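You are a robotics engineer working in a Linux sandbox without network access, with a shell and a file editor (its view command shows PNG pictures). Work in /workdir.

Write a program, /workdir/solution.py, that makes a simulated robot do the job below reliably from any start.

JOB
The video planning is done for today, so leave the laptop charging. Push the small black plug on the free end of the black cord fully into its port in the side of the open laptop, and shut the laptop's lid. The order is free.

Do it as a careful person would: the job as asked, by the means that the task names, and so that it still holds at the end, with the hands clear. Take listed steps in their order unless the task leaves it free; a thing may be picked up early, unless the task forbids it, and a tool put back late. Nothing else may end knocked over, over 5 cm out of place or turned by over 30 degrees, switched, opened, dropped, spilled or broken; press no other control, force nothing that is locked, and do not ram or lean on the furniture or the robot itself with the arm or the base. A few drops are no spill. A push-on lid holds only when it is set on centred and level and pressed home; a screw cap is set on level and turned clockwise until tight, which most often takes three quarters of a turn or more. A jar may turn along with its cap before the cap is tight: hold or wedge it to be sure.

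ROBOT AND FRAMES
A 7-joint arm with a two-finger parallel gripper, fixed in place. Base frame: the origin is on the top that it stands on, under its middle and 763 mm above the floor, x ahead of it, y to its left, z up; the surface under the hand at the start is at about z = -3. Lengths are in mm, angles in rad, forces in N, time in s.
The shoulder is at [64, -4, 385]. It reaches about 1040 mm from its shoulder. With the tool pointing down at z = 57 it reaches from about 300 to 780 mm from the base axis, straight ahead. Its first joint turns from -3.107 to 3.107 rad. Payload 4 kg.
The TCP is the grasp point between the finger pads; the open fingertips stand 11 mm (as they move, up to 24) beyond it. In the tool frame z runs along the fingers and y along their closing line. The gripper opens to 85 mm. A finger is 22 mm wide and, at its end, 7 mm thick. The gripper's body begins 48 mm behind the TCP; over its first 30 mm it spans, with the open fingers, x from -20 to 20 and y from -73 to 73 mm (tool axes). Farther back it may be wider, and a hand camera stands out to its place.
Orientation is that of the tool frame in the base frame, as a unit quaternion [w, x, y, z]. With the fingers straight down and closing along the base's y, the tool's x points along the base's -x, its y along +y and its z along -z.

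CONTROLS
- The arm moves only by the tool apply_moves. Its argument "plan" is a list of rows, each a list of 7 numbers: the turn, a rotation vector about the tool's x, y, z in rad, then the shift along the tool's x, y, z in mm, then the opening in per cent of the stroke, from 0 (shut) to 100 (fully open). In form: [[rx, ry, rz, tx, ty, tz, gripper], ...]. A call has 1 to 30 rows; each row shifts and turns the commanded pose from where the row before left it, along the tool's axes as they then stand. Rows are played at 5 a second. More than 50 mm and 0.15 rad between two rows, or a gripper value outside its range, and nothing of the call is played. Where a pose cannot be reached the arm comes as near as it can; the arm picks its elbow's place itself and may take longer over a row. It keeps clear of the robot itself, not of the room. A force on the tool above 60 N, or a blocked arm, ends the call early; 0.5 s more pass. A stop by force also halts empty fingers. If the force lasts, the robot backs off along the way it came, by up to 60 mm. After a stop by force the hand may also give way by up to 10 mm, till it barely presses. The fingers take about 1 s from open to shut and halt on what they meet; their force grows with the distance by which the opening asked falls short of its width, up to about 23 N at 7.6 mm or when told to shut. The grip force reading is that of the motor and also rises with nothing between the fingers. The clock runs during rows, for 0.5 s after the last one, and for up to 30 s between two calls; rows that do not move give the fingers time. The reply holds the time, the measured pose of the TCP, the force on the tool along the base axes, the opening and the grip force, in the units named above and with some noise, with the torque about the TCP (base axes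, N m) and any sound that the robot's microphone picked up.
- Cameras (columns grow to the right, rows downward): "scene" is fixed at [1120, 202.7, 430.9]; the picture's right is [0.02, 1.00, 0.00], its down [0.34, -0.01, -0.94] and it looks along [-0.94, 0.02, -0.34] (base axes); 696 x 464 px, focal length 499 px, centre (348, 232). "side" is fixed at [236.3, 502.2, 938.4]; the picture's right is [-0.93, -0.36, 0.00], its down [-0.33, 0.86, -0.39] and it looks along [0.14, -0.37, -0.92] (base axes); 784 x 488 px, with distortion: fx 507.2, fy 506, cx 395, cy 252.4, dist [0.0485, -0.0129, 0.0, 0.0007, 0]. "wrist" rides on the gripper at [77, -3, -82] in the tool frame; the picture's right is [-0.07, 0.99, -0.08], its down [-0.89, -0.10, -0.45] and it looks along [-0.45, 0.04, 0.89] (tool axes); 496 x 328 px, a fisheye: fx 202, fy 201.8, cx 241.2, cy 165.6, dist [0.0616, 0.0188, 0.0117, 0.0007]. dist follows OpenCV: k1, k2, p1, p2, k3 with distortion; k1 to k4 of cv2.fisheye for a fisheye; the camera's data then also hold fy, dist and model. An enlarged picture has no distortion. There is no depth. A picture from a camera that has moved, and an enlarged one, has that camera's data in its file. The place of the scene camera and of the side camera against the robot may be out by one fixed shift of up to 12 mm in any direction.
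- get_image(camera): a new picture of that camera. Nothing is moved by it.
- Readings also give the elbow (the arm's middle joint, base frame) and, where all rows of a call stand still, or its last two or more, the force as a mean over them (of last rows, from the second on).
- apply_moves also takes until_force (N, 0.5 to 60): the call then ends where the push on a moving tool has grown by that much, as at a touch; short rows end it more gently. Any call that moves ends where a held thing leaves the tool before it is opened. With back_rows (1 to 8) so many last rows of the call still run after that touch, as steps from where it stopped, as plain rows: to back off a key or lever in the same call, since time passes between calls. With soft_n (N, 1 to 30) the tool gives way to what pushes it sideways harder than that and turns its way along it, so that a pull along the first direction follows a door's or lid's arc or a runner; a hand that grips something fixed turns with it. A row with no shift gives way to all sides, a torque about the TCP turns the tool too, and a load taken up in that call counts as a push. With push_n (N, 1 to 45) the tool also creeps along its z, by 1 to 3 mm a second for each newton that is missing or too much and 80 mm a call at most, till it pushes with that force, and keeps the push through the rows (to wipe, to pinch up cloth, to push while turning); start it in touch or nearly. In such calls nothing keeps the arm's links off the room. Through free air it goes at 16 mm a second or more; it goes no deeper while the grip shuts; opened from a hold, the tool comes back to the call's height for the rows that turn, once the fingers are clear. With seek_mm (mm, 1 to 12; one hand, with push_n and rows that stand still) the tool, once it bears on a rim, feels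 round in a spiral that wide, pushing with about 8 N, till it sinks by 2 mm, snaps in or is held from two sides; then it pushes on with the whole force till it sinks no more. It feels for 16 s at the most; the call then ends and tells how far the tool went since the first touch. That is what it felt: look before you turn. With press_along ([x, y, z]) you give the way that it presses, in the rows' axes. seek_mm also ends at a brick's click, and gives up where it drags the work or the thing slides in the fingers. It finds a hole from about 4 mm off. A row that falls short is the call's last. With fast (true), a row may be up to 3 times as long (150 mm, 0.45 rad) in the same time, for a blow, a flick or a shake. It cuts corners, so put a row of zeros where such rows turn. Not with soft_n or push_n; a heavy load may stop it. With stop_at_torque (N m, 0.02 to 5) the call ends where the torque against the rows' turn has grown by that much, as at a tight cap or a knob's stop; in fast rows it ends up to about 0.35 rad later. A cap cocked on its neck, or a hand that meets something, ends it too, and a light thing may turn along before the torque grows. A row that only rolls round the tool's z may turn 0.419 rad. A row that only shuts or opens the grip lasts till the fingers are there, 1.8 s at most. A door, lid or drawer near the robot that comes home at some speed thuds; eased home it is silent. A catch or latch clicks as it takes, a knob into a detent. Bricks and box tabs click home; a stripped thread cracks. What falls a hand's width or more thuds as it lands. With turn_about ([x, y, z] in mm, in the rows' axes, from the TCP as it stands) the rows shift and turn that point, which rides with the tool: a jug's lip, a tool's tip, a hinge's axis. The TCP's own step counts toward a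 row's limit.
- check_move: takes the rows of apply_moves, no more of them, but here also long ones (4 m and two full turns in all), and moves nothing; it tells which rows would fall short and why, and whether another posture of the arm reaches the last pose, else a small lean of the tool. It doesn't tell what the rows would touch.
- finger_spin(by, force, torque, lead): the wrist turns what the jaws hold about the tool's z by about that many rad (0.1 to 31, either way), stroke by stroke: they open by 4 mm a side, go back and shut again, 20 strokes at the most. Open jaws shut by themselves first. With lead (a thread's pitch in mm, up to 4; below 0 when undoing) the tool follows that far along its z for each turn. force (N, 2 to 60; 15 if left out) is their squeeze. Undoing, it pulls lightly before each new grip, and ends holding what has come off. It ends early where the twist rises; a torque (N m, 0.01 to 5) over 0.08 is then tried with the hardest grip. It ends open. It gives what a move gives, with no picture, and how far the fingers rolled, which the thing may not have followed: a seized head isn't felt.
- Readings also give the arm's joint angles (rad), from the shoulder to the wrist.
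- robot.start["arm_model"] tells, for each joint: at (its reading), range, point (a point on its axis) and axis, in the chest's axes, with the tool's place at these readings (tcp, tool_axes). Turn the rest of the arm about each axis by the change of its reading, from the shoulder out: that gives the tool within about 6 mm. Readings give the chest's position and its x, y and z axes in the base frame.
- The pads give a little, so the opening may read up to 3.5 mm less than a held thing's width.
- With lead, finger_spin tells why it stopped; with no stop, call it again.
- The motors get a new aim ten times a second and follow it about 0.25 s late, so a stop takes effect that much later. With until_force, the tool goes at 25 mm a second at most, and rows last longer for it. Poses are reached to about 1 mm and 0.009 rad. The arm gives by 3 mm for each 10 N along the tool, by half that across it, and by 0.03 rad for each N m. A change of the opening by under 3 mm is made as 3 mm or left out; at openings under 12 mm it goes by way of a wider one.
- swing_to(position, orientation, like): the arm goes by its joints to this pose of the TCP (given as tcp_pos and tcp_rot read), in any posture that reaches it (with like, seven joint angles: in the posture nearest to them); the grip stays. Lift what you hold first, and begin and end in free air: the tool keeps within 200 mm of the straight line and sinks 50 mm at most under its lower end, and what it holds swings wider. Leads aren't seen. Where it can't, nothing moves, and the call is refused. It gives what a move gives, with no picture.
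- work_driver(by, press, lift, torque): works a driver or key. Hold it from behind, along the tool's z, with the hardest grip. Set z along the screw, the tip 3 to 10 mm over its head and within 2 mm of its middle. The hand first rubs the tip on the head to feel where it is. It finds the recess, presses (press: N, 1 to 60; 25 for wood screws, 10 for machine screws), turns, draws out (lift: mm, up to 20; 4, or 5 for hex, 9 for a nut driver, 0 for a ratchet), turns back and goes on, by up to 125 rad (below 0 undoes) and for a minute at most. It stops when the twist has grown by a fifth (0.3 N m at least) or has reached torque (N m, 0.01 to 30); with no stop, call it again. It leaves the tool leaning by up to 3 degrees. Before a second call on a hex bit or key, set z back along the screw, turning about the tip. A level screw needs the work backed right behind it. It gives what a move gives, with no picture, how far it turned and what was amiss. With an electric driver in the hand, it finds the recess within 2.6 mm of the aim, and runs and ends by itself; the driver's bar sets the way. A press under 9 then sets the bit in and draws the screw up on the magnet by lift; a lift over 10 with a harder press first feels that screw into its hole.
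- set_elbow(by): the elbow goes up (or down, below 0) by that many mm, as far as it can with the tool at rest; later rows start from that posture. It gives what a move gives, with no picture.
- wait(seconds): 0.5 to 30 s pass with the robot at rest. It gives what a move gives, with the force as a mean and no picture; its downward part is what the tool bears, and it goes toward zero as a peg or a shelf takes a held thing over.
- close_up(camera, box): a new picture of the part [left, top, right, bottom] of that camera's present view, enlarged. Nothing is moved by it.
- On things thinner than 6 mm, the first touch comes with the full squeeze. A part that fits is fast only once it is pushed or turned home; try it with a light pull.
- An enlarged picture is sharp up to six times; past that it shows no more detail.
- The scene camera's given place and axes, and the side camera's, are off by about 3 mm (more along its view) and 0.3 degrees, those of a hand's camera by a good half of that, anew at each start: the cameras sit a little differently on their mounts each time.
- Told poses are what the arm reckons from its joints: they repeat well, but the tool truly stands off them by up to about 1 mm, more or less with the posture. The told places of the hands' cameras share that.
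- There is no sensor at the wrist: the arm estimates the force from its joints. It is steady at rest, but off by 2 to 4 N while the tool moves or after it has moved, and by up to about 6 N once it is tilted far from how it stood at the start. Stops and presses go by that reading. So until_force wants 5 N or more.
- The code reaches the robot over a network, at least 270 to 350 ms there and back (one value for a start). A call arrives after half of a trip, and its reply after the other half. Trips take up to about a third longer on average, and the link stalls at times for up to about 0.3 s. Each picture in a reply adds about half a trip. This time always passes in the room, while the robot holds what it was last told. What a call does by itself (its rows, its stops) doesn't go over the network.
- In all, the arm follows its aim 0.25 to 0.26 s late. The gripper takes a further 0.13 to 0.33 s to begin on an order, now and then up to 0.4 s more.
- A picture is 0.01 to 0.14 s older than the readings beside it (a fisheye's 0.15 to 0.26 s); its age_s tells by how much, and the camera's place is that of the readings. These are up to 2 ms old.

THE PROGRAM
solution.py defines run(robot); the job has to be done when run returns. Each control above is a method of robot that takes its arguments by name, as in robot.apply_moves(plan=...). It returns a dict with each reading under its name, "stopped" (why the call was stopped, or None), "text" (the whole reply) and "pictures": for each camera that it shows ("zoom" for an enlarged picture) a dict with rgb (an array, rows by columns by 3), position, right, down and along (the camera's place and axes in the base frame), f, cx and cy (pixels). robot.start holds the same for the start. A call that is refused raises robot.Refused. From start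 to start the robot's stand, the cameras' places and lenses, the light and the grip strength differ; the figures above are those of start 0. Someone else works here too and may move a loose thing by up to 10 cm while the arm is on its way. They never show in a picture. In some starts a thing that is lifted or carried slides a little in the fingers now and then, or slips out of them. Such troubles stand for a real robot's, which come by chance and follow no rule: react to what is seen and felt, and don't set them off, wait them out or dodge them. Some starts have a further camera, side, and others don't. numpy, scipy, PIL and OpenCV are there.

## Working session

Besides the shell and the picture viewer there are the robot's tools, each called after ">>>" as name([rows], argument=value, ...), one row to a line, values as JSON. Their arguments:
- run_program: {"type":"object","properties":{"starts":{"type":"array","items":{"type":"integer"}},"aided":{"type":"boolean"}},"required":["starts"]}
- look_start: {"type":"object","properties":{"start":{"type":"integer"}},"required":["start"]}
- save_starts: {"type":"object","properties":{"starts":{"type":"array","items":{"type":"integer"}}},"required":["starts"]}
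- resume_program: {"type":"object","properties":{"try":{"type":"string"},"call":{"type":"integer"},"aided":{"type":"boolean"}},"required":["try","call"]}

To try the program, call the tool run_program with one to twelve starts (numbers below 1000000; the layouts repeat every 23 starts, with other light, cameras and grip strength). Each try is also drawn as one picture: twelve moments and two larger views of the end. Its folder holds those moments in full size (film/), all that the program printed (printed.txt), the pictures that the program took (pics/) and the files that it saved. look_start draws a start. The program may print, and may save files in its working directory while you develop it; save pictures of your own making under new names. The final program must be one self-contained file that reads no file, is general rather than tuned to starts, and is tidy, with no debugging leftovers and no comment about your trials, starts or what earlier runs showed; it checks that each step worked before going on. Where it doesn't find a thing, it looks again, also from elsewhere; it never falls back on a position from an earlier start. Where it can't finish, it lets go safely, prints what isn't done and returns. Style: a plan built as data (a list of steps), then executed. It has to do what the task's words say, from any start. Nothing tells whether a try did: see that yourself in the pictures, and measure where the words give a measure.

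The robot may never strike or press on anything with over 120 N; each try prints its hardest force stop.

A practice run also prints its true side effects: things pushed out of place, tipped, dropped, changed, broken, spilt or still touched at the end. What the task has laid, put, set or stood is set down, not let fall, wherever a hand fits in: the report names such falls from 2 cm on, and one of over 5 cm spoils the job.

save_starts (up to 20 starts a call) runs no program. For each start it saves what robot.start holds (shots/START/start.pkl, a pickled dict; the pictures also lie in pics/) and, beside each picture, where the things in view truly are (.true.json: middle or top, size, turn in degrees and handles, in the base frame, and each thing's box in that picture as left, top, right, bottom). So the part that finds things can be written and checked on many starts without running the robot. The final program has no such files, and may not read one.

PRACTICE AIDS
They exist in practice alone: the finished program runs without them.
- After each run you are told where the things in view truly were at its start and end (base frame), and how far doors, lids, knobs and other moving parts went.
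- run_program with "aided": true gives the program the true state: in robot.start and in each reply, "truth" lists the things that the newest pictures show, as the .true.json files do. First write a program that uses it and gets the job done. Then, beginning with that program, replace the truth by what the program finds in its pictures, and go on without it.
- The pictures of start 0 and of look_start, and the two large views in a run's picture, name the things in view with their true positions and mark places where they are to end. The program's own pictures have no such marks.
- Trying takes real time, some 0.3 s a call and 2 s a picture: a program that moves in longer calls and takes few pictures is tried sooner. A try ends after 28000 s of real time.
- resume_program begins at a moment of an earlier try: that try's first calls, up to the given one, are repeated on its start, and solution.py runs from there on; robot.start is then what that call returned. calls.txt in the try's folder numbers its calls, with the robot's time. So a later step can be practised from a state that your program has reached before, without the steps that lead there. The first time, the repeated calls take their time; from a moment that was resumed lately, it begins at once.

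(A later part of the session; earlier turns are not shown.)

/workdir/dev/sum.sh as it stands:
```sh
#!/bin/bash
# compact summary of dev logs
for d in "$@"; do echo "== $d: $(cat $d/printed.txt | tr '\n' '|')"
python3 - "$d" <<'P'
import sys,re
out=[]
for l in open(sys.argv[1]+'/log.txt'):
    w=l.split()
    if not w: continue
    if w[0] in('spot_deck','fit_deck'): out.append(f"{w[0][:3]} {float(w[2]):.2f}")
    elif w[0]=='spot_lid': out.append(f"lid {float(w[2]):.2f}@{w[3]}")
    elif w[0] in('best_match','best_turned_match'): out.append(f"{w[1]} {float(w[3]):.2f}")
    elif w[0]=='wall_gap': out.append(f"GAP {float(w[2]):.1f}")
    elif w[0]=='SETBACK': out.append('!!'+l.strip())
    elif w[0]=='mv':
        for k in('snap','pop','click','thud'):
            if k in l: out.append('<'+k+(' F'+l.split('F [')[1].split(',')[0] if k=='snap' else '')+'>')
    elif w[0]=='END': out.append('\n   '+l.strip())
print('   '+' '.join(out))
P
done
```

>>> run_program(starts=[10,47,13,14,15,16], aided=true)

```text
start 10: the program ran to its end; ended at 117 s after 66 calls; force stops 0; side effects: none; picture: runs/022_start10/film.png
truly, at the start (base frame, mm): charging plug middle [606.0, 331.0, 3.0], turned 153.0 degrees; laptop lid middle [302.0, 458.0, 89.0], turned to 127.4 degrees (shut 0.0, open 127.0); escape key middle [182.0, 367.0, 10.0], slid to -0.0 (shut 0.0, open 1.0); dim key middle [205.0, 367.0, 10.0], slid to -0.0 (shut 0.0, open 1.0); backtick key middle [177.0, 352.0, 10.0], slid to -0.0 (shut 0.0, open 1.0); one key middle [196.0, 353.0, 10.0], slid to -0.0 (shut 0.0, open 1.0); bright key middle [224.0, 368.0, 10.0], slid to -0.0 (shut 0.0, open 1.0); two key middle [215.0, 354.0, 10.0], slid to -0.0 (shut 0.0, open 1.0); tab key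 middle [183.0, 334.0, 10.0], slid to -0.0 (shut 0.0, open 1.0); page back key middle [243.0, 369.0, 10.0], slid to -0.0 (shut 0.0, open 1.0); q key middle [207.0, 335.0, 10.0], slid to -0.0 (shut 0.0, open 1.0); three key middle [234.0, 354.0, 10.0], slid to -0.0 (shut 0.0, open 1.0); w key middle [226.0, 336.0, 10.0], slid to -0.0 (shut 0.0, open 1.0); caps lock key middle [186.0, 316.0, 10.0], slid to -0.0 (shut 0.0, open 1.0); page forward key middle [262.0, 369.0, 10.0], slid to -0.0 (shut 0.0, open 1.0); four key middle [253.0, 355.0, 10.0], slid to -0.0 (shut 0.0, open 1.0)
truly, at the end (base frame, mm): charging plug middle [469.0, 349.0, 5.0], turned 93.0 degrees; laptop lid middle [307.0, 283.0, 14.0], turned to -0.0 degrees (shut 0.0, open 127.0); p key middle [376.0, 339.0, 10.0], slid to -0.0 (shut 0.0, open 1.0); minus key middle [385.0, 357.0, 10.0], slid to -0.0 (shut 0.0, open 1.0); left bracket key middle [395.0, 339.0, 10.0], slid to -0.0 (shut 0.0, open 1.0); zero key middle [366.0, 357.0, 10.0], slid to -0.0 (shut 0.0, open 1.0); o key middle [357.0, 338.0, 10.0], slid to -0.0 (shut 0.0, open 1.0); semicolon key middle [381.0, 320.0, 10.0], slid to -0.0 (shut 0.0, open 1.0); mute key middle [375.0, 371.0, 10.0], slid to -0.0 (shut 0.0, open 1.0); equals key middle [404.0, 358.0, 10.0], slid to -0.0 (shut 0.0, open 1.0); l key middle [362.0, 320.0, 10.0], slid to -0.0 (shut 0.0, open 1.0); quote key middle [400.0, 321.0, 10.0], slid to -0.0 (shut 0.0, open 1.0); volume down key middle [394.0, 372.0, 10.0], slid to -0.0 (shut 0.0, open 1.0); nine key middle [347.0, 356.0, 10.0], slid to -0.0 (shut 0.0, open 1.0); right bracket key middle [414.0, 340.0, 10.0], slid to -0.0 (shut 0.0, open 1.0); mark key middle [356.0, 370.0, 10.0], slid to -0.0 (shut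 0.0, open 1.0)
truly, parts that move: laptop lid turns from 0 (shut) to 127 (open) degrees: 127.4 at the start, -0 to 127.4 on the way, -0 at the end; escape key slides from 0 (shut) to 1 (open) mm: -0 at the start, -0 to -0 on the way, -0 at the end; dim key slides from 0 (shut) to 1 (open) mm: -0 at the start, -0 to -0 on the way, -0 at the end; backtick key slides from 0 (shut) to 1 (open) mm: -0 at the start, -0 to -0 on the way, -0 at the end; one key slides from 0 (shut) to 1 (open) mm: -0 at the start, -0 to -0 on the way, -0 at the end; bright key slides from 0 (shut) to 1 (open) mm: -0 at the start, -0 to -0 on the way, -0 at the end; two key slides from 0 (shut) to 1 (open) mm: -0 at the start, -0 to -0 on the way, -0 at the end; tab key slides from 0 (shut) to 1 (open) mm: -0 at the start, -0 to -0 on the way, -0 at the end
The plug is home and the lid is shut.

start 47: the program ran to its end; ended at 114 s after 66 calls; force stops 0; side effects: none; picture: runs/022_start47/film.png
truly, at the start (base frame, mm): charging plug middle [633.0, 260.0, -4.0], turned 56.0 degrees; laptop lid middle [394.0, 380.0, 82.0], turned to 127.4 degrees (shut 0.0, open 127.0); dim key middle [286.0, 304.0, 2.0], slid to -0.0 (shut 0.0, open 1.0); escape key middle [262.0, 307.0, 2.0], slid to -0.0 (shut 0.0, open 1.0); bright key middle [304.0, 302.0, 2.0], slid to -0.0 (shut 0.0, open 1.0); page back key middle [323.0, 300.0, 2.0], slid to -0.0 (shut 0.0, open 1.0); one key middle [274.0, 291.0, 2.0], slid to -0.0 (shut 0.0, open 1.0); two key middle [293.0, 289.0, 2.0], slid to -0.0 (shut 0.0, open 1.0); backtick key middle [256.0, 293.0, 2.0], slid to -0.0 (shut 0.0, open 1.0); three key middle [312.0, 287.0, 2.0], slid to -0.0 (shut 0.0, open 1.0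); page forward key middle [342.0, 298.0, 2.0], slid to -0.0 (shut 0.0, open 1.0); four key middle [331.0, 285.0, 2.0], slid to -0.0 (shut 0.0, open 1.0); q key middle [282.0, 272.0, 2.0], slid to -0.0 (shut 0.0, open 1.0); tab key middle [258.0, 275.0, 2.0], slid to -0.0 (shut 0.0, open 1.0); w key middle [301.0, 270.0, 2.0], slid to -0.0 (shut 0.0, open 1.0); e key middle [320.0, 268.0, 2.0], slid to -0.0 (shut 0.0, open 1.0)
truly, at the end (base frame, mm): charging plug middle [545.0, 249.0, -3.0], turned 83.0 degrees; laptop lid middle [375.0, 208.0, 7.0], turned to -0.0 degrees (shut 0.0, open 127.0); p key middle [452.0, 253.0, 2.0], slid to -0.0 (shut 0.0, open 1.0); minus key middle [463.0, 270.0, 2.0], slid to -0.0 (shut 0.0, open 1.0); left bracket key middle [471.0, 250.0, 2.0], slid to -0.0 (shut 0.0, open 1.0); zero key middle [444.0, 272.0, 2.0], slid to -0.0 (shut 0.0, open 1.0); o key middle [433.0, 255.0, 2.0], slid to -0.0 (shut 0.0, open 1.0); semicolon key middle [454.0, 234.0, 2.0], slid to -0.0 (shut 0.0, open 1.0); mute key middle [455.0, 285.0, 2.0], slid to -0.0 (shut 0.0, open 1.0); equals key middle [482.0, 268.0, 2.0], slid to -0.0 (shut 0.0, open 1.0); volume down key middle [474.0, 283.0, 2.0], slid to -0.0 (shut 0.0, open 1.0); quote key middle [473.0, 232.0, 2.0], slid to -0.0 (shut 0.0, open 1.0); l key middle [435.0, 236.0, 2.0], slid to -0.0 (shut 0.0, open 1.0); right bracket key middle [489.0, 248.0, 2.0], slid to -0.0 (shut 0.0, open 1.0); mark key middle [436.0, 287.0, 2.0], slid to -0.0 (shut 0.0, open 1.0); nine key middle [425.0, 274.0, 2.0], slid to -0.0 (shut 0.0, open 1.0)
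truly, parts that move: laptop lid turns from 0 (shut) to 127 (open) degrees: 127.4 at the start, -0 to 127.4 on the way, -0 at the end; dim key slides from 0 (shut) to 1 (open) mm: -0 at the start, -0 to -0 on the way, -0 at the end; escape key slides from 0 (shut) to 1 (open) mm: -0 at the start, -0 to -0 on the way, -0 at the end; bright key slides from 0 (shut) to 1 (open) mm: -0 at the start, -0 to -0 on the way, -0 at the end; page back key slides from 0 (shut) to 1 (open) mm: -0 at the start, -0 to -0 on the way, -0 at the end; one key slides from 0 (shut) to 1 (open) mm: -0 at the start, -0 to -0 on the way, -0 at the end; two key slides from 0 (shut) to 1 (open) mm: -0 at the start, -0 to -0 on the way, -0 at the end; backtick key slides from 0 (shut) to 1 (open) mm: -0 at the start, -0 to -0 on the way, -0 at the end
The plug is home and the lid is shut.

start 13: the program ran to its end; ended at 118 s after 66 calls; force stops 0; side effects: none; picture: runs/022_start13/film.png
truly, at the start (base frame, mm): charging plug middle [659.0, 224.0, -4.0], turned 77.0 degrees; laptop lid middle [375.0, 375.0, 90.0], turned to 120.5 degrees (shut 0.0, open 127.0); escape key middle [247.0, 305.0, 3.0], slid to -0.0 (shut 0.0, open 1.0); backtick key middle [241.0, 291.0, 3.0], slid to -0.0 (shut 0.0, open 1.0); dim key middle [271.0, 303.0, 3.0], slid to -0.0 (shut 0.0, open 1.0); one key middle [260.0, 290.0, 3.0], slid to -0.0 (shut 0.0, open 1.0); tab key middle [245.0, 272.0, 3.0], slid to -0.0 (shut 0.0, open 1.0); bright key middle [290.0, 302.0, 3.0], slid to -0.0 (shut 0.0, open 1.0); two key middle [279.0, 289.0, 3.0], slid to -0.0 (shut 0.0, open 1.0); q key middle [269.0, 271.0, 3.0], slid to -0.0 (shut 0.0, open 1.0); caps lock key middle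 [246.0, 254.0, 3.0], slid to -0.0 (shut 0.0, open 1.0); three key middle [298.0, 288.0, 3.0], slid to -0.0 (shut 0.0, open 1.0); page back key middle [309.0, 301.0, 3.0], slid to -0.0 (shut 0.0, open 1.0); w key middle [288.0, 270.0, 3.0], slid to -0.0 (shut 0.0, open 1.0); a key middle [272.0, 252.0, 3.0], slid to -0.0 (shut 0.0, open 1.0); left shift key middle [250.0, 235.0, 3.0], slid to -0.0 (shut 0.0, open 1.0)
truly, at the end (base frame, mm): charging plug middle [530.0, 261.0, -2.0], turned 86.0 degrees; laptop lid middle [362.0, 212.0, 7.0], turned to -0.0 degrees (shut 0.0, open 127.0); zero key middle [428.0, 280.0, 3.0], slid to -0.0 (shut 0.0, open 1.0); p key middle [437.0, 261.0, 3.0], slid to -0.0 (shut 0.0, open 1.0); o key middle [418.0, 262.0, 3.0], slid to -0.0 (shut 0.0, open 1.0); minus key middle [447.0, 278.0, 3.0], slid to -0.0 (shut 0.0, open 1.0); mute key middle [439.0, 293.0, 3.0], slid to -0.0 (shut 0.0, open 1.0); nine key middle [409.0, 281.0, 3.0], slid to -0.0 (shut 0.0, open 1.0); mark key middle [420.0, 294.0, 3.0], slid to -0.0 (shut 0.0, open 1.0); left bracket key middle [456.0, 259.0, 3.0], slid to -0.0 (shut 0.0, open 1.0); l key middle [421.0, 243.0, 3.0], slid to -0.0 (shut 0.0, open 1.0); semicolon key middle [440.0, 242.0, 3.0], slid to -0.0 (shut 0.0, open 1.0); volume down key middle [458.0, 292.0, 3.0], slid to -0.0 (shut 0.0, open 1.0); i key middle [399.0, 263.0, 3.0], slid to -0.0 (shut 0.0, open 1.0); equals key middle [466.0, 277.0, 3.0], slid to -0.0 (shut 0.0, open 1.0); play key middle [401.0, 295.0, 3.0], slid to -0.0 (shut 0.0, open 1.0)
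truly, parts that move: laptop lid turns from 0 (shut) to 127 (open) degrees: 120.5 at the start, -0 to 122.1 on the way, -0 at the end; escape key slides from 0 (shut) to 1 (open) mm: -0 at the start, -0 to -0 on the way, -0 at the end; backtick key slides from 0 (shut) to 1 (open) mm: -0 at the start, -0 to -0 on the way, -0 at the end; dim key slides from 0 (shut) to 1 (open) mm: -0 at the start, -0 to -0 on the way, -0 at the end; one key slides from 0 (shut) to 1 (open) mm: -0 at the start, -0 to -0 on the way, -0 at the end; tab key slides from 0 (shut) to 1 (open) mm: -0 at the start, -0 to -0 on the way, -0 at the end; bright key slides from 0 (shut) to 1 (open) mm: -0 at the start, -0 to -0 on the way, -0 at the end; two key slides from 0 (shut) to 1 (open) mm: -0 at the start, -0 to -0 on the way, -0 at the end
The plug is home and the lid is shut.

start 14: the program ran to its end; ended at 113 s after 66 calls; force stops 0; side effects: none; picture: runs/022_start14/film.png
truly, at the start (base frame, mm): charging plug middle [630.0, 281.0, 3.0], turned 88.0 degrees; laptop lid middle [345.0, 382.0, 89.0], turned to 127.4 degrees (shut 0.0, open 127.0); lid middle [-35.0, 613.0, 55.0], turned -18.0 degrees; escape key middle [220.0, 296.0, 9.0], slid to -0.0 (shut 0.0, open 1.0); backtick key middle [215.0, 282.0, 9.0], slid to -0.0 (shut 0.0, open 1.0); dim key middle [244.0, 296.0, 9.0], slid to -0.0 (shut 0.0, open 1.0); february calendar sheet middle [-5.0, 328.0, -2.0], its own corners [[-162.0, 231.0, -2.0], [135.0, 209.0, -1.0], [151.0, 424.0, -2.0], [-145.0, 447.0, -2.0]], 100% lying open; one key middle [234.0, 282.0, 9.0], slid to -0.0 (shut 0.0, open 1.0); january calendar sheet middle [-12.0, 323.0, -1.0], its own corners [[-165.0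, 222.0, -1.0], [132.0, 209.0, -1.0], [141.0, 425.0, -1.0], [-155.0, 438.0, -2.0]], 100% lying open; paris notebook cover middle [-15.0, 289.0, 12.0], turned to -0.0 degrees (shut 0.0, open 180.0); bright key middle [263.0, 295.0, 9.0], slid to -0.0 (shut 0.0, open 1.0); tab key middle [220.0, 263.0, 9.0], slid to -0.0 (shut 0.0, open 1.0); two key middle [253.0, 281.0, 9.0], slid to -0.0 (shut 0.0, open 1.0); green glitter jar middle [-35.0, 613.0, 28.0], turned -18.0 degrees; q key middle [243.0, 263.0, 9.0], slid to -0.0 (shut 0.0, open 1.0); page back key middle [282.0, 295.0, 9.0], slid to -0.0 (shut 0.0, open 1.0)
truly, at the end (base frame, mm): charging plug middle [508.0, 266.0, 4.0], turned 89.0 degrees; laptop lid middle [342.0, 209.0, 14.0], turned to -0.0 degrees (shut 0.0, open 127.0); p key middle [414.0, 261.0, 9.0], slid to -0.0 (shut 0.0, open 1.0); minus key middle [424.0, 279.0, 9.0], slid to -0.0 (shut 0.0, open 1.0); zero key middle [405.0, 280.0, 9.0], slid to -0.0 (shut 0.0, open 1.0); left bracket key middle [433.0, 261.0, 9.0], slid to -0.0 (shut 0.0, open 1.0); o key middle [395.0, 261.0, 9.0], slid to -0.0 (shut 0.0, open 1.0); mute key middle [415.0, 294.0, 9.0], slid to -0.0 (shut 0.0, open 1.0); semicolon key middle [419.0, 242.0, 9.0], slid to -0.0 (shut 0.0, open 1.0); equals key middle [443.0, 279.0, 9.0], slid to -0.0 (shut 0.0, open 1.0); l key middle [400.0, 243.0, 9.0], slid to -0.0 (shut 0.0, open 1.0); volume down key middle [434.0, 293.0, 9.0], slid to -0.0 (shut 0.0, open 1.0); nine key middle [386.0, 280.0, 9.0], slid to -0.0 (shut 0.0, open 1.0); mark key middle [396.0, 294.0, 9.0], slid to -0.0 (shut 0.0, open 1.0); quote key middle [438.0, 242.0, 9.0], slid to -0.0 (shut 0.0, open 1.0); right bracket key middle [452.0, 261.0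, 9.0], slid to -0.0 (shut 0.0, open 1.0)
truly, parts that move: laptop lid turns from 0 (shut) to 127 (open) degrees: 127.4 at the start, -0 to 127.4 on the way, -0 at the end; escape key slides from 0 (shut) to 1 (open) mm: -0 at the start, -0 to -0 on the way, -0 at the end; backtick key slides from 0 (shut) to 1 (open) mm: -0 at the start, -0 to -0 on the way, -0 at the end; dim key slides from 0 (shut) to 1 (open) mm: -0 at the start, -0 to -0 on the way, -0 at the end; one key slides from 0 (shut) to 1 (open) mm: -0 at the start, -0 to -0 on the way, -0 at the end; paris notebook cover turns from 0 (shut) to 180 (open) degrees: -0 at the start, -0 to -0 on the way, -0 at the end; bright key slides from 0 (shut) to 1 (open) mm: -0 at the start, -0 to -0 on the way, -0 at the end; tab key slides from 0 (shut) to 1 (open) mm: -0 at the start, -0 to -0 on the way, -0 at the end
The plug is home and the lid is shut.

start 15: the program ran to its end; ended at 114 s after 66 calls; force stops 0; side effects: none; picture: runs/022_start15/film.png
truly, at the start (base frame, mm): charging plug middle [590.0, 341.0, 4.0], turned 104.0 degrees; laptop lid middle [294.0, 444.0, 94.0], turned to 123.4 degrees (shut 0.0, open 127.0); paris notebook cover middle [-64.0, 303.0, 13.0], turned to -0.0 degrees (shut 0.0, open 180.0); backtick key middle [172.0, 340.0, 10.0], slid to -0.0 (shut 0.0, open 1.0); escape key middle [176.0, 355.0, 10.0], slid to -0.0 (shut 0.0, open 1.0); february calendar sheet middle [-61.0, 343.0, -1.0], its own corners [[-196.0, 218.0, -1.0], [99.0, 253.0, -1.0], [73.0, 468.0, -1.0], [-222.0, 432.0, -1.0]], 100% lying open; january calendar sheet middle [-67.0, 337.0, -1.0], its own corners [[-198.0, 208.0, 0.0], [96.0, 253.0, 0.0], [63.0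, 466.0, -1.0], [-230.0, 422.0, -1.0]], 100% lying open; paris notebook middle [-75.0, 303.0, 8.0], turned 2.0 degrees; tab key middle [178.0, 322.0, 10.0], slid to -0.0 (shut 0.0, open 1.0)
truly, at the end (base frame, mm): charging plug middle [462.0, 345.0, 5.0], turned 94.0 degrees; laptop lid middle [301.0, 275.0, 14.0], turned to -0.0 degrees (shut 0.0, open 127.0); minus key middle [377.0, 352.0, 10.0], slid to -0.0 (shut 0.0, open 1.0); p key middle [369.0, 333.0, 10.0], slid to -0.0 (shut 0.0, open 1.0); zero key middle [358.0, 350.0, 10.0], slid to -0.0 (shut 0.0, open 1.0); mute key middle [367.0, 365.0, 10.0], slid to -0.0 (shut 0.0, open 1.0); left bracket key middle [388.0, 334.0, 10.0], slid to -0.0 (shut 0.0, open 1.0); o key middle [350.0, 331.0, 10.0], slid to -0.0 (shut 0.0, open 1.0); volume down key middle [386.0, 366.0, 10.0], slid to -0.0 (shut 0.0, open 1.0); equals key middle [396.0, 353.0, 10.0], slid to -0.0 (shut 0.0, open 1.0); mark key middle [348.0, 364.0, 10.0], slid to -0.0 (shut 0.0, open 1.0); nine key middle [339.0, 349.0, 10.0], slid to -0.0 (shut 0.0, open 1.0); semicolon key middle [374.0, 314.0, 10.0], slid to -0.0 (shut 0.0, open 1.0); l key middle [355.0, 313.0, 10.0], slid to -0.0 (shut 0.0, open 1.0); quote key middle [393.0, 316.0, 10.0], slid to -0.0 (shut 0.0, open 1.0); right bracket key middle [407.0, 335.0, 10.0], slid to -0.0 (shut 0.0, open 1.0)
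truly, parts that move: laptop lid turns from 0 (shut) to 127 (open) degrees: 123.4 at the start, -0 to 123.7 on the way, -0 at the end; paris notebook cover turns from 0 (shut) to 180 (open) degrees: -0 at the start, -0 to -0 on the way, -0 at the end; backtick key slides from 0 (shut) to 1 (open) mm: -0 at the start, -0 to -0 on the way, -0 at the end; escape key slides from 0 (shut) to 1 (open) mm: -0 at the start, -0 to -0 on the way, -0 at the end; tab key slides from 0 (shut) to 1 (open) mm: -0 at the start, -0 to -0 on the way, -0 at the end; down arrow key slides from 0 (shut) to 1 (open) mm: -0 at the start, -0 to -0 on the way, -0 at the end; left arrow key slides from 0 (shut) to 1 (open) mm: -0 at the start, -0 to -0 on the way, -0 at the end; delete key slides from 0 (shut) to 1 (open) mm: -0 at the start, -0 to -0 on the way, -0 at the end
The plug is home and the lid is shut.

start 16: the program ran to its end; ended at 117 s after 66 calls; force stops 0; side effects: none; picture: runs/022_start16/film.png
truly, at the start (base frame, mm): charging plug middle [589.0, 233.0, 0.0], turned 123.0 degrees; laptop lid middle [350.0, 402.0, 86.0], turned to 127.4 degrees (shut 0.0, open 127.0); trackpad middle [358.0, 172.0, 6.0], slid to -0.0 (shut 0.0, open 1.0); right alt key middle [405.0, 229.0, 7.0], slid to -0.0 (shut 0.0, open 1.0); delete key middle [427.0, 230.0, 7.0], slid to -0.0 (shut 0.0, open 1.0); left arrow key middle [446.0, 230.0, 7.0], slid to -0.0 (shut 0.0, open 1.0); space key middle [346.0, 227.0, 7.0], slid to -0.0 (shut 0.0, open 1.0); comma key middle [402.0, 247.0, 7.0], slid to -0.0 (shut 0.0, open 1.0); m key middle [384.0, 247.0, 7.0], slid to -0.0 (shut 0.0, open 1.0); full stop key middle [421.0, 248.0, 7.0], slid to -0.0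 (shut 0.0, open 1.0); down arrow key middle [465.0, 226.0, 7.0], slid to -0.0 (shut 0.0, open 1.0); n key middle [365.0, 246.0, 7.0], slid to -0.0 (shut 0.0, open 1.0); slash key middle [440.0, 249.0, 7.0], slid to -0.0 (shut 0.0, open 1.0); up arrow key middle [465.0, 235.0, 7.0], slid to -0.0 (shut 0.0, open 1.0); b key middle [346.0, 245.0, 7.0], slid to -0.0 (shut 0.0, open 1.0); k key middle [392.0, 265.0, 7.0], slid to -0.0 (shut 0.0, open 1.0)
truly, at the end (base frame, mm): charging plug middle [517.0, 294.0, 2.0], turned 92.0 degrees; laptop lid middle [354.0, 229.0, 11.0], turned to -0.0 degrees (shut 0.0, open 127.0); p key middle [424.0, 285.0, 7.0], slid to -0.0 (shut 0.0, open 1.0); minus key middle [433.0, 304.0, 7.0], slid to -0.0 (shut 0.0, open 1.0); zero key middle [414.0, 303.0, 7.0], slid to -0.0 (shut 0.0, open 1.0); left bracket key middle [443.0, 285.0, 7.0], slid to -0.0 (shut 0.0, open 1.0); o key middle [405.0, 284.0, 7.0], slid to -0.0 (shut 0.0, open 1.0); mute key middle [423.0, 317.0, 7.0], slid to -0.0 (shut 0.0, open 1.0); semicolon key middle [429.0, 267.0, 7.0], slid to -0.0 (shut 0.0, open 1.0); equals key middle [452.0, 304.0, 7.0], slid to -0.0 (shut 0.0, open 1.0); volume down key middle [442.0, 318.0, 7.0], slid to -0.0 (shut 0.0, open 1.0); l key middle [410.0, 266.0, 7.0], slid to -0.0 (shut 0.0, open 1.0); nine key middle [395.0, 302.0, 7.0], slid to -0.0 (shut 0.0, open 1.0); mark key middle [404.0, 317.0, 7.0], slid to -0.0 (shut 0.0, open 1.0); quote key middle [448.0, 267.0, 7.0], slid to -0.0 (shut 0.0, open 1.0); right bracket key middle [462.0, 286.0, 7.0], slid to -0.0 (shut 0.0, open 1.0)
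truly, parts that move: laptop lid turns from 0 (shut) to 127 (open) degrees: 127.4 at the start, -0 to 127.4 on the way, -0 at the end; trackpad slides from 0 (shut) to 1 (open) mm: -0 at the start, -0 to -0 on the way, -0 at the end; right alt key slides from 0 (shut) to 1 (open) mm: -0 at the start, -0 to -0 on the way, -0 at the end; delete key slides from 0 (shut) to 1 (open) mm: -0 at the start, -0 to -0 on the way, -0 at the end; left arrow key slides from 0 (shut) to 1 (open) mm: -0 at the start, -0 to -0 on the way, -0 at the end; space key slides from 0 (shut) to 1 (open) mm: -0 at the start, -0 to -0 on the way, -0 at the end; comma key slides from 0 (shut) to 1 (open) mm: -0 at the start, -0 to -0 on the way, -0 at the end; m key slides from 0 (shut) to 1 (open) mm: -0 at the start, -0 to -0 on the way, -0 at the end
The plug is home and the lid is shut.
```

```bash
cd /workdir; dev/sum.sh runs/022_*; grep -h -E "^(find_laptop t 0|measure_lid)" runs/022_*/log.txt | cut -c1-80; grep -A9 "^measure_lid" runs/022_start13/log.txt
```

```text
== runs/022_start10: The plug is home and the lid is shut.|
   spo 1.00 fit 1.00 PORT 0.95 PLUG 0.89 PLUG 0.97 PIN 0.76 PORT 0.98 PIN 0.96 PORT 0.85 PIN 0.97 <snap F5.4> GAP -0.7 BODY 0.97 GAP 0.8 spo 1.00 fit 1.00 lid 0.75@2.256 <click> BODY 0.97 GAP 0.8 
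   END 116.5 piv [303.0, 388.0, 9.0] lid -0.0 (-0.000) plug [469.0, 349.0, 5.0] 3.0 tilt 90 seat -0.7
== runs/022_start13: The plug is home and the lid is shut.|
   spo 0.99 fit 1.00 PORT 0.97 PLUG 0.94 PLUG 0.97 PIN 0.94 PORT 0.97 PIN 0.96 PORT 0.92 PIN 0.98 <snap F7.0> GAP -0.2 BODY 0.98 GAP 0.7 spo 0.94 fit 1.00 lid 0.85@2.121 <click> BODY 0.98 GAP 0.8 
   END 117.2 piv [369.0, 317.0, 2.0] lid -0.0 (-0.000) plug [530.0, 261.0, -2.0] -4.0 tilt 90 seat -0.9
== runs/022_start14: The plug is home and the lid is shut.|
   spo 0.97 fit 1.00 PORT 0.97 PLUG 0.97 PLUG 0.98 PIN 0.95 PORT 0.95 PIN 0.98 PORT 0.99 PIN 0.96 <snap F9.9> GAP -0.7 BODY 0.98 GAP 0.6 spo 0.97 fit 1.00 lid 0.82@2.234 <click> BODY 0.98 GAP 0.8 
   END 112.3 piv [344.0, 314.0, 8.0] lid -0.0 (-0.000) plug [508.0, 266.0, 4.0] -1.0 tilt 91 seat -0.5
== runs/022_start15: The plug is home and the lid is shut.|
   spo 0.99 fit 1.00 PORT 0.96 PLUG 0.95 PLUG 0.98 PIN 0.95 PORT 0.97 PIN 0.98 PORT 0.93 PIN 0.98 <snap F6.1> GAP -0.7 BODY 0.97 GAP 0.5 spo 0.99 fit 1.00 lid 0.75@2.173 <click> BODY 0.97 GAP 0.8 
   END 113.6 piv [294.0, 380.0, 9.0] lid -0.0 (-0.000) plug [462.0, 345.0, 5.0] 4.0 tilt 90 seat 0.6
== runs/022_start16: The plug is home and the lid is shut.|
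   spo 1.00 fit 1.00 PORT 0.96 PLUG 0.95 PLUG 0.97 PIN 0.83 PORT 0.96 PIN 0.97 PORT 0.96 PIN 0.97 <snap F7.5> GAP -1.0 BODY 0.98 GAP 0.6 spo 1.00 fit 1.00 lid 0.83@2.247 <click> BODY 0.97 GAP 0.8 
   END 116.1 piv [351.0, 334.0, 6.0] lid -0.0 (-0.000) plug [517.0, 294.0, 2.0] 2.0 tilt 90 seat -0.3
== runs/022_start47: The plug is home and the lid is shut.|
   spo 0.82 fit 1.00 PORT 0.95 PLUG 0.94 PLUG 0.95 PIN 0.95 PORT 0.95 PIN 0.94 PORT 0.92 PIN 0.96 <snap F10.9> GAP -0.7 BODY 0.97 GAP 0.8 spo 0.80 fit 1.00 lid 0.82@2.256 <click> BODY 0.96 GAP 0.8 
   END 113.6 piv [387.0, 312.0, 2.0] lid -0.0 (-0.000) plug [545.0, 249.0, -3.0] -7.0 tilt 90 seat -1.0
find_laptop t 0 piv [304.0, 390.0, 9.0] lid 127.4 (2.224) plug [606.0, 331.0, 3.
measure_lid t 64.2 piv [302.0, 390.0, 9.0] lid 127.4 (2.224) plug [469.0, 351.0,
find_laptop t 0 piv [371.0, 317.0, 2.0] lid 120.5 (2.103) plug [659.0, 224.0, -4
measure_lid t 64.0 piv [369.0, 317.0, 2.0] lid 120.7 (2.107) plug [530.0, 261.0,
find_laptop t 0 piv [344.0, 314.0, 8.0] lid 127.4 (2.224) plug [630.0, 281.0, 3.
measure_lid t 61.4 piv [344.0, 314.0, 8.0] lid 127.4 (2.224) plug [508.0, 266.0,
find_laptop t 0 piv [298.0, 382.0, 9.0] lid 123.4 (2.154) plug [590.0, 341.0, 4.
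measure_lid t 61.5 piv [294.0, 381.0, 9.0] lid 123.7 (2.159) plug [461.0, 345.0,
find_laptop t 0 piv [352.0, 334.0, 6.0] lid 127.4 (2.224) plug [589.0, 233.0, 0.
measure_lid t 64.7 piv [351.0, 334.0, 6.0] lid 127.4 (2.224) plug [517.0, 294.0,
find_laptop t 0 piv [387.0, 312.0, 2.0] lid 127.4 (2.224) plug [633.0, 260.0, -4
measure_lid t 62.1 piv [387.0, 312.0, 2.0] lid 127.4 (2.224) plug [545.0, 249.0,
measure_lid t 64.0 piv [369.0, 317.0, 2.0] lid 120.7 (2.107) plug [530.0, 261.0, -2.0] -3.0 tilt 90 seat -0.9
      mv [384.5, 170.5, 349.8] F [0.6, -1.0, 0.5] w 84.9  
      mv [397.8, 390.1, 349.5] F [0.1, -0.3, 1.3] w 84.9  
    spot_lid v17 0.847 2.121 
bring_lid_upright t 69.2 piv [369.0, 317.0, 2.0] lid 120.7 (2.107) plug [530.0, 261.0, -2.0] -3.0 tilt 90 seat -0.9
      mv [354.0, 448.5, 228.8] F [-2.7, 1.1, 1.1] w 49.9  
      mv [376.4, 422.3, 160.4] F [0.3, 1.4, -0.9] w 49.9  
      mv [376.3, 422.0, 160.0] F [0.4, 1.2, -0.6] w 4.3  
      mv [369.8, 324.2, 191.9] F [-2.3, 4.4, 7.1] w 4.3  
      mv [369.8, 323.9, 191.8] F [-0.2, 3.3, 0.6] w 26.0  
```

>>> run_program(starts=[109,110,111,112,113,114,117,119,120,121,122,123])

```text
start 109: the program ran to its end; ended at 116 s after 66 calls; force stops 0; side effects: none; picture: runs/023_start109/film.png
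truly, at the start (base frame, mm): charging plug middle [632.0, 329.0, -3.0], turned 124.0 degrees; laptop lid middle [360.0, 415.0, 87.0], turned to 123.6 degrees (shut 0.0, open 127.0)
truly, at the end (base frame, mm): charging plug middle [522.0, 305.0, -2.0], turned 90.0 degrees; laptop lid middle [357.0, 247.0, 7.0], turned to -0.0 degrees (shut 0.0, open 127.0); p key middle [429.0, 299.0, 3.0], slid to -0.0 (shut 0.0, open 1.0); minus key middle [438.0, 318.0, 3.0], slid to -0.0 (shut 0.0, open 1.0); left bracket key middle [448.0, 299.0, 3.0], slid to -0.0 (shut 0.0, open 1.0); zero key middle [419.0, 318.0, 3.0], slid to -0.0 (shut 0.0, open 1.0); semicolon key middle [433.0, 281.0, 3.0], slid to -0.0 (shut 0.0, open 1.0); o key middle [410.0, 299.0, 3.0], slid to -0.0 (shut 0.0, open 1.0); mute key middle [429.0, 332.0, 3.0], slid to -0.0 (shut 0.0, open 1.0); equals key middle [457.0, 317.0, 3.0], slid to -0.0 (shut 0.0, open 1.0); l key middle [414.0, 281.0, 3.0], slid to -0.0 (shut 0.0, open 1.0); quote key middle [452.0, 281.0, 3.0], slid to -0.0 (shut 0.0, open 1.0); volume down key middle [448.0, 332.0, 3.0], slid to -0.0 (shut 0.0, open 1.0); right bracket key middle [467.0, 299.0, 3.0], slid to -0.0 (shut 0.0, open 1.0); nine key middle [400.0, 318.0, 3.0], slid to -0.0 (shut 0.0, open 1.0); mark key middle [410.0, 332.0, 3.0], slid to -0.0 (shut 0.0, open 1.0)
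truly, parts that move: laptop lid turns from 0 (shut) to 127 (open) degrees: 123.6 at the start, -0 to 124.2 on the way, -0 at the end; right alt key slides from 0 (shut) to 1 (open) mm: -0 at the start, -0 to -0 on the way, -0 at the end; comma key slides from 0 (shut) to 1 (open) mm: -0 at the start, -0 to -0 on the way, -0 at the end; m key slides from 0 (shut) to 1 (open) mm: -0 at the start, -0 to -0 on the way, -0 at the end; full stop key slides from 0 (shut) to 1 (open) mm: -0 at the start, -0 to -0 on the way, -0 at the end; delete key slides from 0 (shut) to 1 (open) mm: -0 at the start, -0 to -0 on the way, -0 at the end; k key slides from 0 (shut) to 1 (open) mm: -0 at the start, -0 to -0 on the way, -0 at the end; n key slides from 0 (shut) to 1 (open) mm: -0 at the start, -0 to -0 on the way, -0 at the end
The plug is home and the lid is shut.

start 110: the program ran to its end; ended at 116 s after 66 calls; force stops 0; side effects: none; picture: runs/023_start110/film.png
truly, at the start (base frame, mm): charging plug middle [644.0, 273.0, 0.0], turned 107.0 degrees; laptop lid middle [385.0, 379.0, 85.0], turned to 127.4 degrees (shut 0.0, open 127.0); lid middle [438.0, -71.0, 138.0], turned 96.0 degrees; hardener bottle middle [438.0, -71.0, 69.0], turned 96.0 degrees; trackpad middle [395.0, 149.0, 5.0], slid to -0.0 (shut 0.0, open 1.0); right alt key middle [442.0, 206.0, 6.0], slid to -0.0 (shut 0.0, open 1.0); sealed resin bottle middle [283.0, -37.0, 70.0], turned -118.0 degrees; delete key middle [464.0, 207.0, 6.0], slid to -0.0 (shut 0.0, open 1.0); left arrow key middle [483.0, 207.0, 6.0], slid to -0.0 (shut 0.0, open 1.0); down arrow key middle [502.0, 204.0, 6.0], slid to -0.0 (shut 0.0, open 1.0); space key middle [383.0, 203.0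, 6.0], slid to -0.0 (shut 0.0, open 1.0); up arrow key middle [501.0, 213.0, 6.0], slid to -0.0 (shut 0.0, open 1.0); comma key middle [439.0, 224.0, 6.0], slid to -0.0 (shut 0.0, open 1.0); full stop key middle [458.0, 225.0, 6.0], slid to -0.0 (shut 0.0, open 1.0); m key middle [420.0, 223.0, 6.0], slid to -0.0 (shut 0.0, open 1.0); slash key middle [477.0, 226.0, 6.0], slid to -0.0 (shut 0.0, open 1.0)
truly, at the end (base frame, mm): charging plug middle [551.0, 272.0, 1.0], turned 92.0 degrees; laptop lid middle [389.0, 206.0, 10.0], turned to -0.0 degrees (shut 0.0, open 127.0); p key middle [458.0, 262.0, 6.0], slid to -0.0 (shut 0.0, open 1.0); minus key middle [467.0, 281.0, 6.0], slid to -0.0 (shut 0.0, open 1.0); left bracket key middle [477.0, 263.0, 6.0], slid to -0.0 (shut 0.0, open 1.0); zero key middle [448.0, 280.0, 6.0], slid to -0.0 (shut 0.0, open 1.0); o key middle [439.0, 261.0, 6.0], slid to -0.0 (shut 0.0, open 1.0); semicolon key middle [464.0, 244.0, 6.0], slid to -0.0 (shut 0.0, open 1.0); mute key middle [457.0, 294.0, 6.0], slid to -0.0 (shut 0.0, open 1.0); equals key middle [486.0, 281.0, 6.0], slid to -0.0 (shut 0.0, open 1.0); l key middle [445.0, 243.0, 6.0], slid to -0.0 (shut 0.0, open 1.0); quote key middle [483.0, 244.0, 6.0], slid to -0.0 (shut 0.0, open 1.0); volume down key middle [476.0, 295.0, 6.0], slid to -0.0 (shut 0.0, open 1.0); nine key middle [429.0, 279.0, 6.0], slid to -0.0 (shut 0.0, open 1.0); mark key middle [438.0, 294.0, 6.0], slid to -0.0 (shut 0.0, open 1.0); right bracket key middle [496.0, 263.0, 6.0], slid to -0.0 (shut 0.0, open 1.0)
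truly, parts that move: laptop lid turns from 0 (shut) to 127 (open) degrees: 127.4 at the start, -0 to 127.4 on the way, -0 at the end; trackpad slides from 0 (shut) to 1 (open) mm: -0 at the start, -0 to -0 on the way, -0 at the end; right alt key slides from 0 (shut) to 1 (open) mm: -0 at the start, -0 to -0 on the way, -0 at the end; delete key slides from 0 (shut) to 1 (open) mm: -0 at the start, -0 to -0 on the way, -0 at the end; left arrow key slides from 0 (shut) to 1 (open) mm: -0 at the start, -0 to -0 on the way, -0 at the end; down arrow key slides from 0 (shut) to 1 (open) mm: -0 at the start, -0 to -0 on the way, -0 at the end; space key slides from 0 (shut) to 1 (open) mm: -0 at the start, -0 to -0 on the way, -0 at the end; up arrow key slides from 0 (shut) to 1 (open) mm: -0 at the start, -0 to -0 on the way, -0 at the end
The plug is home and the lid is shut.

start 111: the program ran to its end; ended at 115 s after 66 calls; force stops 0; side effects: none; picture: runs/023_start111/film.png
truly, at the start (base frame, mm): charging plug middle [613.0, 238.0, -1.0], turned 122.0 degrees; laptop lid middle [372.0, 405.0, 85.0], turned to 127.4 degrees (shut 0.0, open 127.0); right alt key middle [428.0, 232.0, 6.0], slid to -0.0 (shut 0.0, open 1.0); delete key middle [449.0, 233.0, 6.0], slid to -0.0 (shut 0.0, open 1.0); trackpad middle [380.0, 175.0, 5.0], slid to -0.0 (shut 0.0, open 1.0); m key middle [406.0, 250.0, 6.0], slid to -0.0 (shut 0.0, open 1.0); comma key middle [425.0, 250.0, 6.0], slid to -0.0 (shut 0.0, open 1.0); space key middle [369.0, 230.0, 6.0], slid to -0.0 (shut 0.0, open 1.0); n key middle [387.0, 249.0, 6.0], slid to -0.0 (shut 0.0, open 1.0); full stop key middle [444.0, 251.0, 6.0], slid to -0.0 (shut 0.0, open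 1.0); left arrow key middle [468.0, 233.0, 6.0], slid to -0.0 (shut 0.0, open 1.0); b key middle [368.0, 248.0, 6.0], slid to -0.0 (shut 0.0, open 1.0); k key middle [415.0, 269.0, 6.0], slid to -0.0 (shut 0.0, open 1.0); slash key middle [463.0, 252.0, 6.0], slid to -0.0 (shut 0.0, open 1.0); j key middle [396.0, 268.0, 6.0], slid to -0.0 (shut 0.0, open 1.0); l key middle [434.0, 269.0, 6.0], slid to -0.0 (shut 0.0, open 1.0)
truly, at the end (base frame, mm): charging plug middle [540.0, 297.0, 1.0], turned 92.0 degrees; laptop lid middle [377.0, 232.0, 10.0], turned to -0.0 degrees (shut 0.0, open 127.0); p key middle [447.0, 288.0, 6.0], slid to -0.0 (shut 0.0, open 1.0); minus key middle [456.0, 306.0, 6.0], slid to -0.0 (shut 0.0, open 1.0); left bracket key middle [466.0, 288.0, 6.0], slid to -0.0 (shut 0.0, open 1.0); zero key middle [437.0, 306.0, 6.0], slid to -0.0 (shut 0.0, open 1.0); semicolon key middle [452.0, 269.0, 6.0], slid to -0.0 (shut 0.0, open 1.0); o key middle [428.0, 287.0, 6.0], slid to -0.0 (shut 0.0, open 1.0); equals key middle [475.0, 307.0, 6.0], slid to -0.0 (shut 0.0, open 1.0); mute key middle [446.0, 320.0, 6.0], slid to -0.0 (shut 0.0, open 1.0); quote key middle [471.0, 270.0, 6.0], slid to -0.0 (shut 0.0, open 1.0); volume down key middle [465.0, 321.0, 6.0], slid to -0.0 (shut 0.0, open 1.0); l key middle [433.0, 269.0, 6.0], slid to -0.0 (shut 0.0, open 1.0); right bracket key middle [485.0, 289.0, 6.0], slid to -0.0 (shut 0.0, open 1.0); nine key middle [418.0, 305.0, 6.0], slid to -0.0 (shut 0.0, open 1.0); mark key middle [427.0, 320.0, 6.0], slid to -0.0 (shut 0.0, open 1.0)
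truly, parts that move: laptop lid turns from 0 (shut) to 127 (open) degrees: 127.4 at the start, -0 to 127.4 on the way, -0 at the end; right alt key slides from 0 (shut) to 1 (open) mm: -0 at the start, -0 to -0 on the way, -0 at the end; delete key slides from 0 (shut) to 1 (open) mm: -0 at the start, -0 to -0 on the way, -0 at the end; trackpad slides from 0 (shut) to 1 (open) mm: -0 at the start, -0 to -0 on the way, -0 at the end; m key slides from 0 (shut) to 1 (open) mm: -0 at the start, -0 to -0 on the way, -0 at the end; comma key slides from 0 (shut) to 1 (open) mm: -0 at the start, -0 to -0 on the way, -0 at the end; space key slides from 0 (shut) to 1 (open) mm: -0 at the start, -0 to -0 on the way, -0 at the end; n key slides from 0 (shut) to 1 (open) mm: -0 at the start, -0 to -0 on the way, -0 at the end
The plug is home and the lid is shut.

start 112: the program ran to its end; ended at 116 s after 66 calls; force stops 0; side effects: none; picture: runs/023_start112/film.png
truly, at the start (base frame, mm): charging plug middle [640.0, 293.0, -2.0], turned 103.0 degrees; laptop lid middle [355.0, 414.0, 91.0], turned to 121.3 degrees (shut 0.0, open 127.0); page back key middle [298.0, 332.0, 5.0], slid to -0.0 (shut 0.0, open 1.0); bright key middle [279.0, 331.0, 5.0], slid to -0.0 (shut 0.0, open 1.0); page forward key middle [317.0, 333.0, 5.0], slid to -0.0 (shut 0.0, open 1.0); three key middle [289.0, 317.0, 5.0], slid to -0.0 (shut 0.0, open 1.0); four key middle [308.0, 318.0, 5.0], slid to -0.0 (shut 0.0, open 1.0); dim key middle [260.0, 330.0, 5.0], slid to -0.0 (shut 0.0, open 1.0); two key middle [270.0, 316.0, 5.0], slid to -0.0 (shut 0.0, open 1.0); save key middle [336.0, 334.0, 5.0], slid to -0.0 (shut 0.0, open 1.0); five key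 middle [327.0, 319.0, 5.0], slid to -0.0 (shut 0.0, open 1.0); e key middle [299.0, 299.0, 5.0], slid to -0.0 (shut 0.0, open 1.0); one key middle [251.0, 315.0, 5.0], slid to -0.0 (shut 0.0, open 1.0); w key middle [281.0, 298.0, 5.0], slid to -0.0 (shut 0.0, open 1.0); r key middle [318.0, 300.0, 5.0], slid to -0.0 (shut 0.0, open 1.0); escape key middle [236.0, 328.0, 5.0], slid to -0.0 (shut 0.0, open 1.0)
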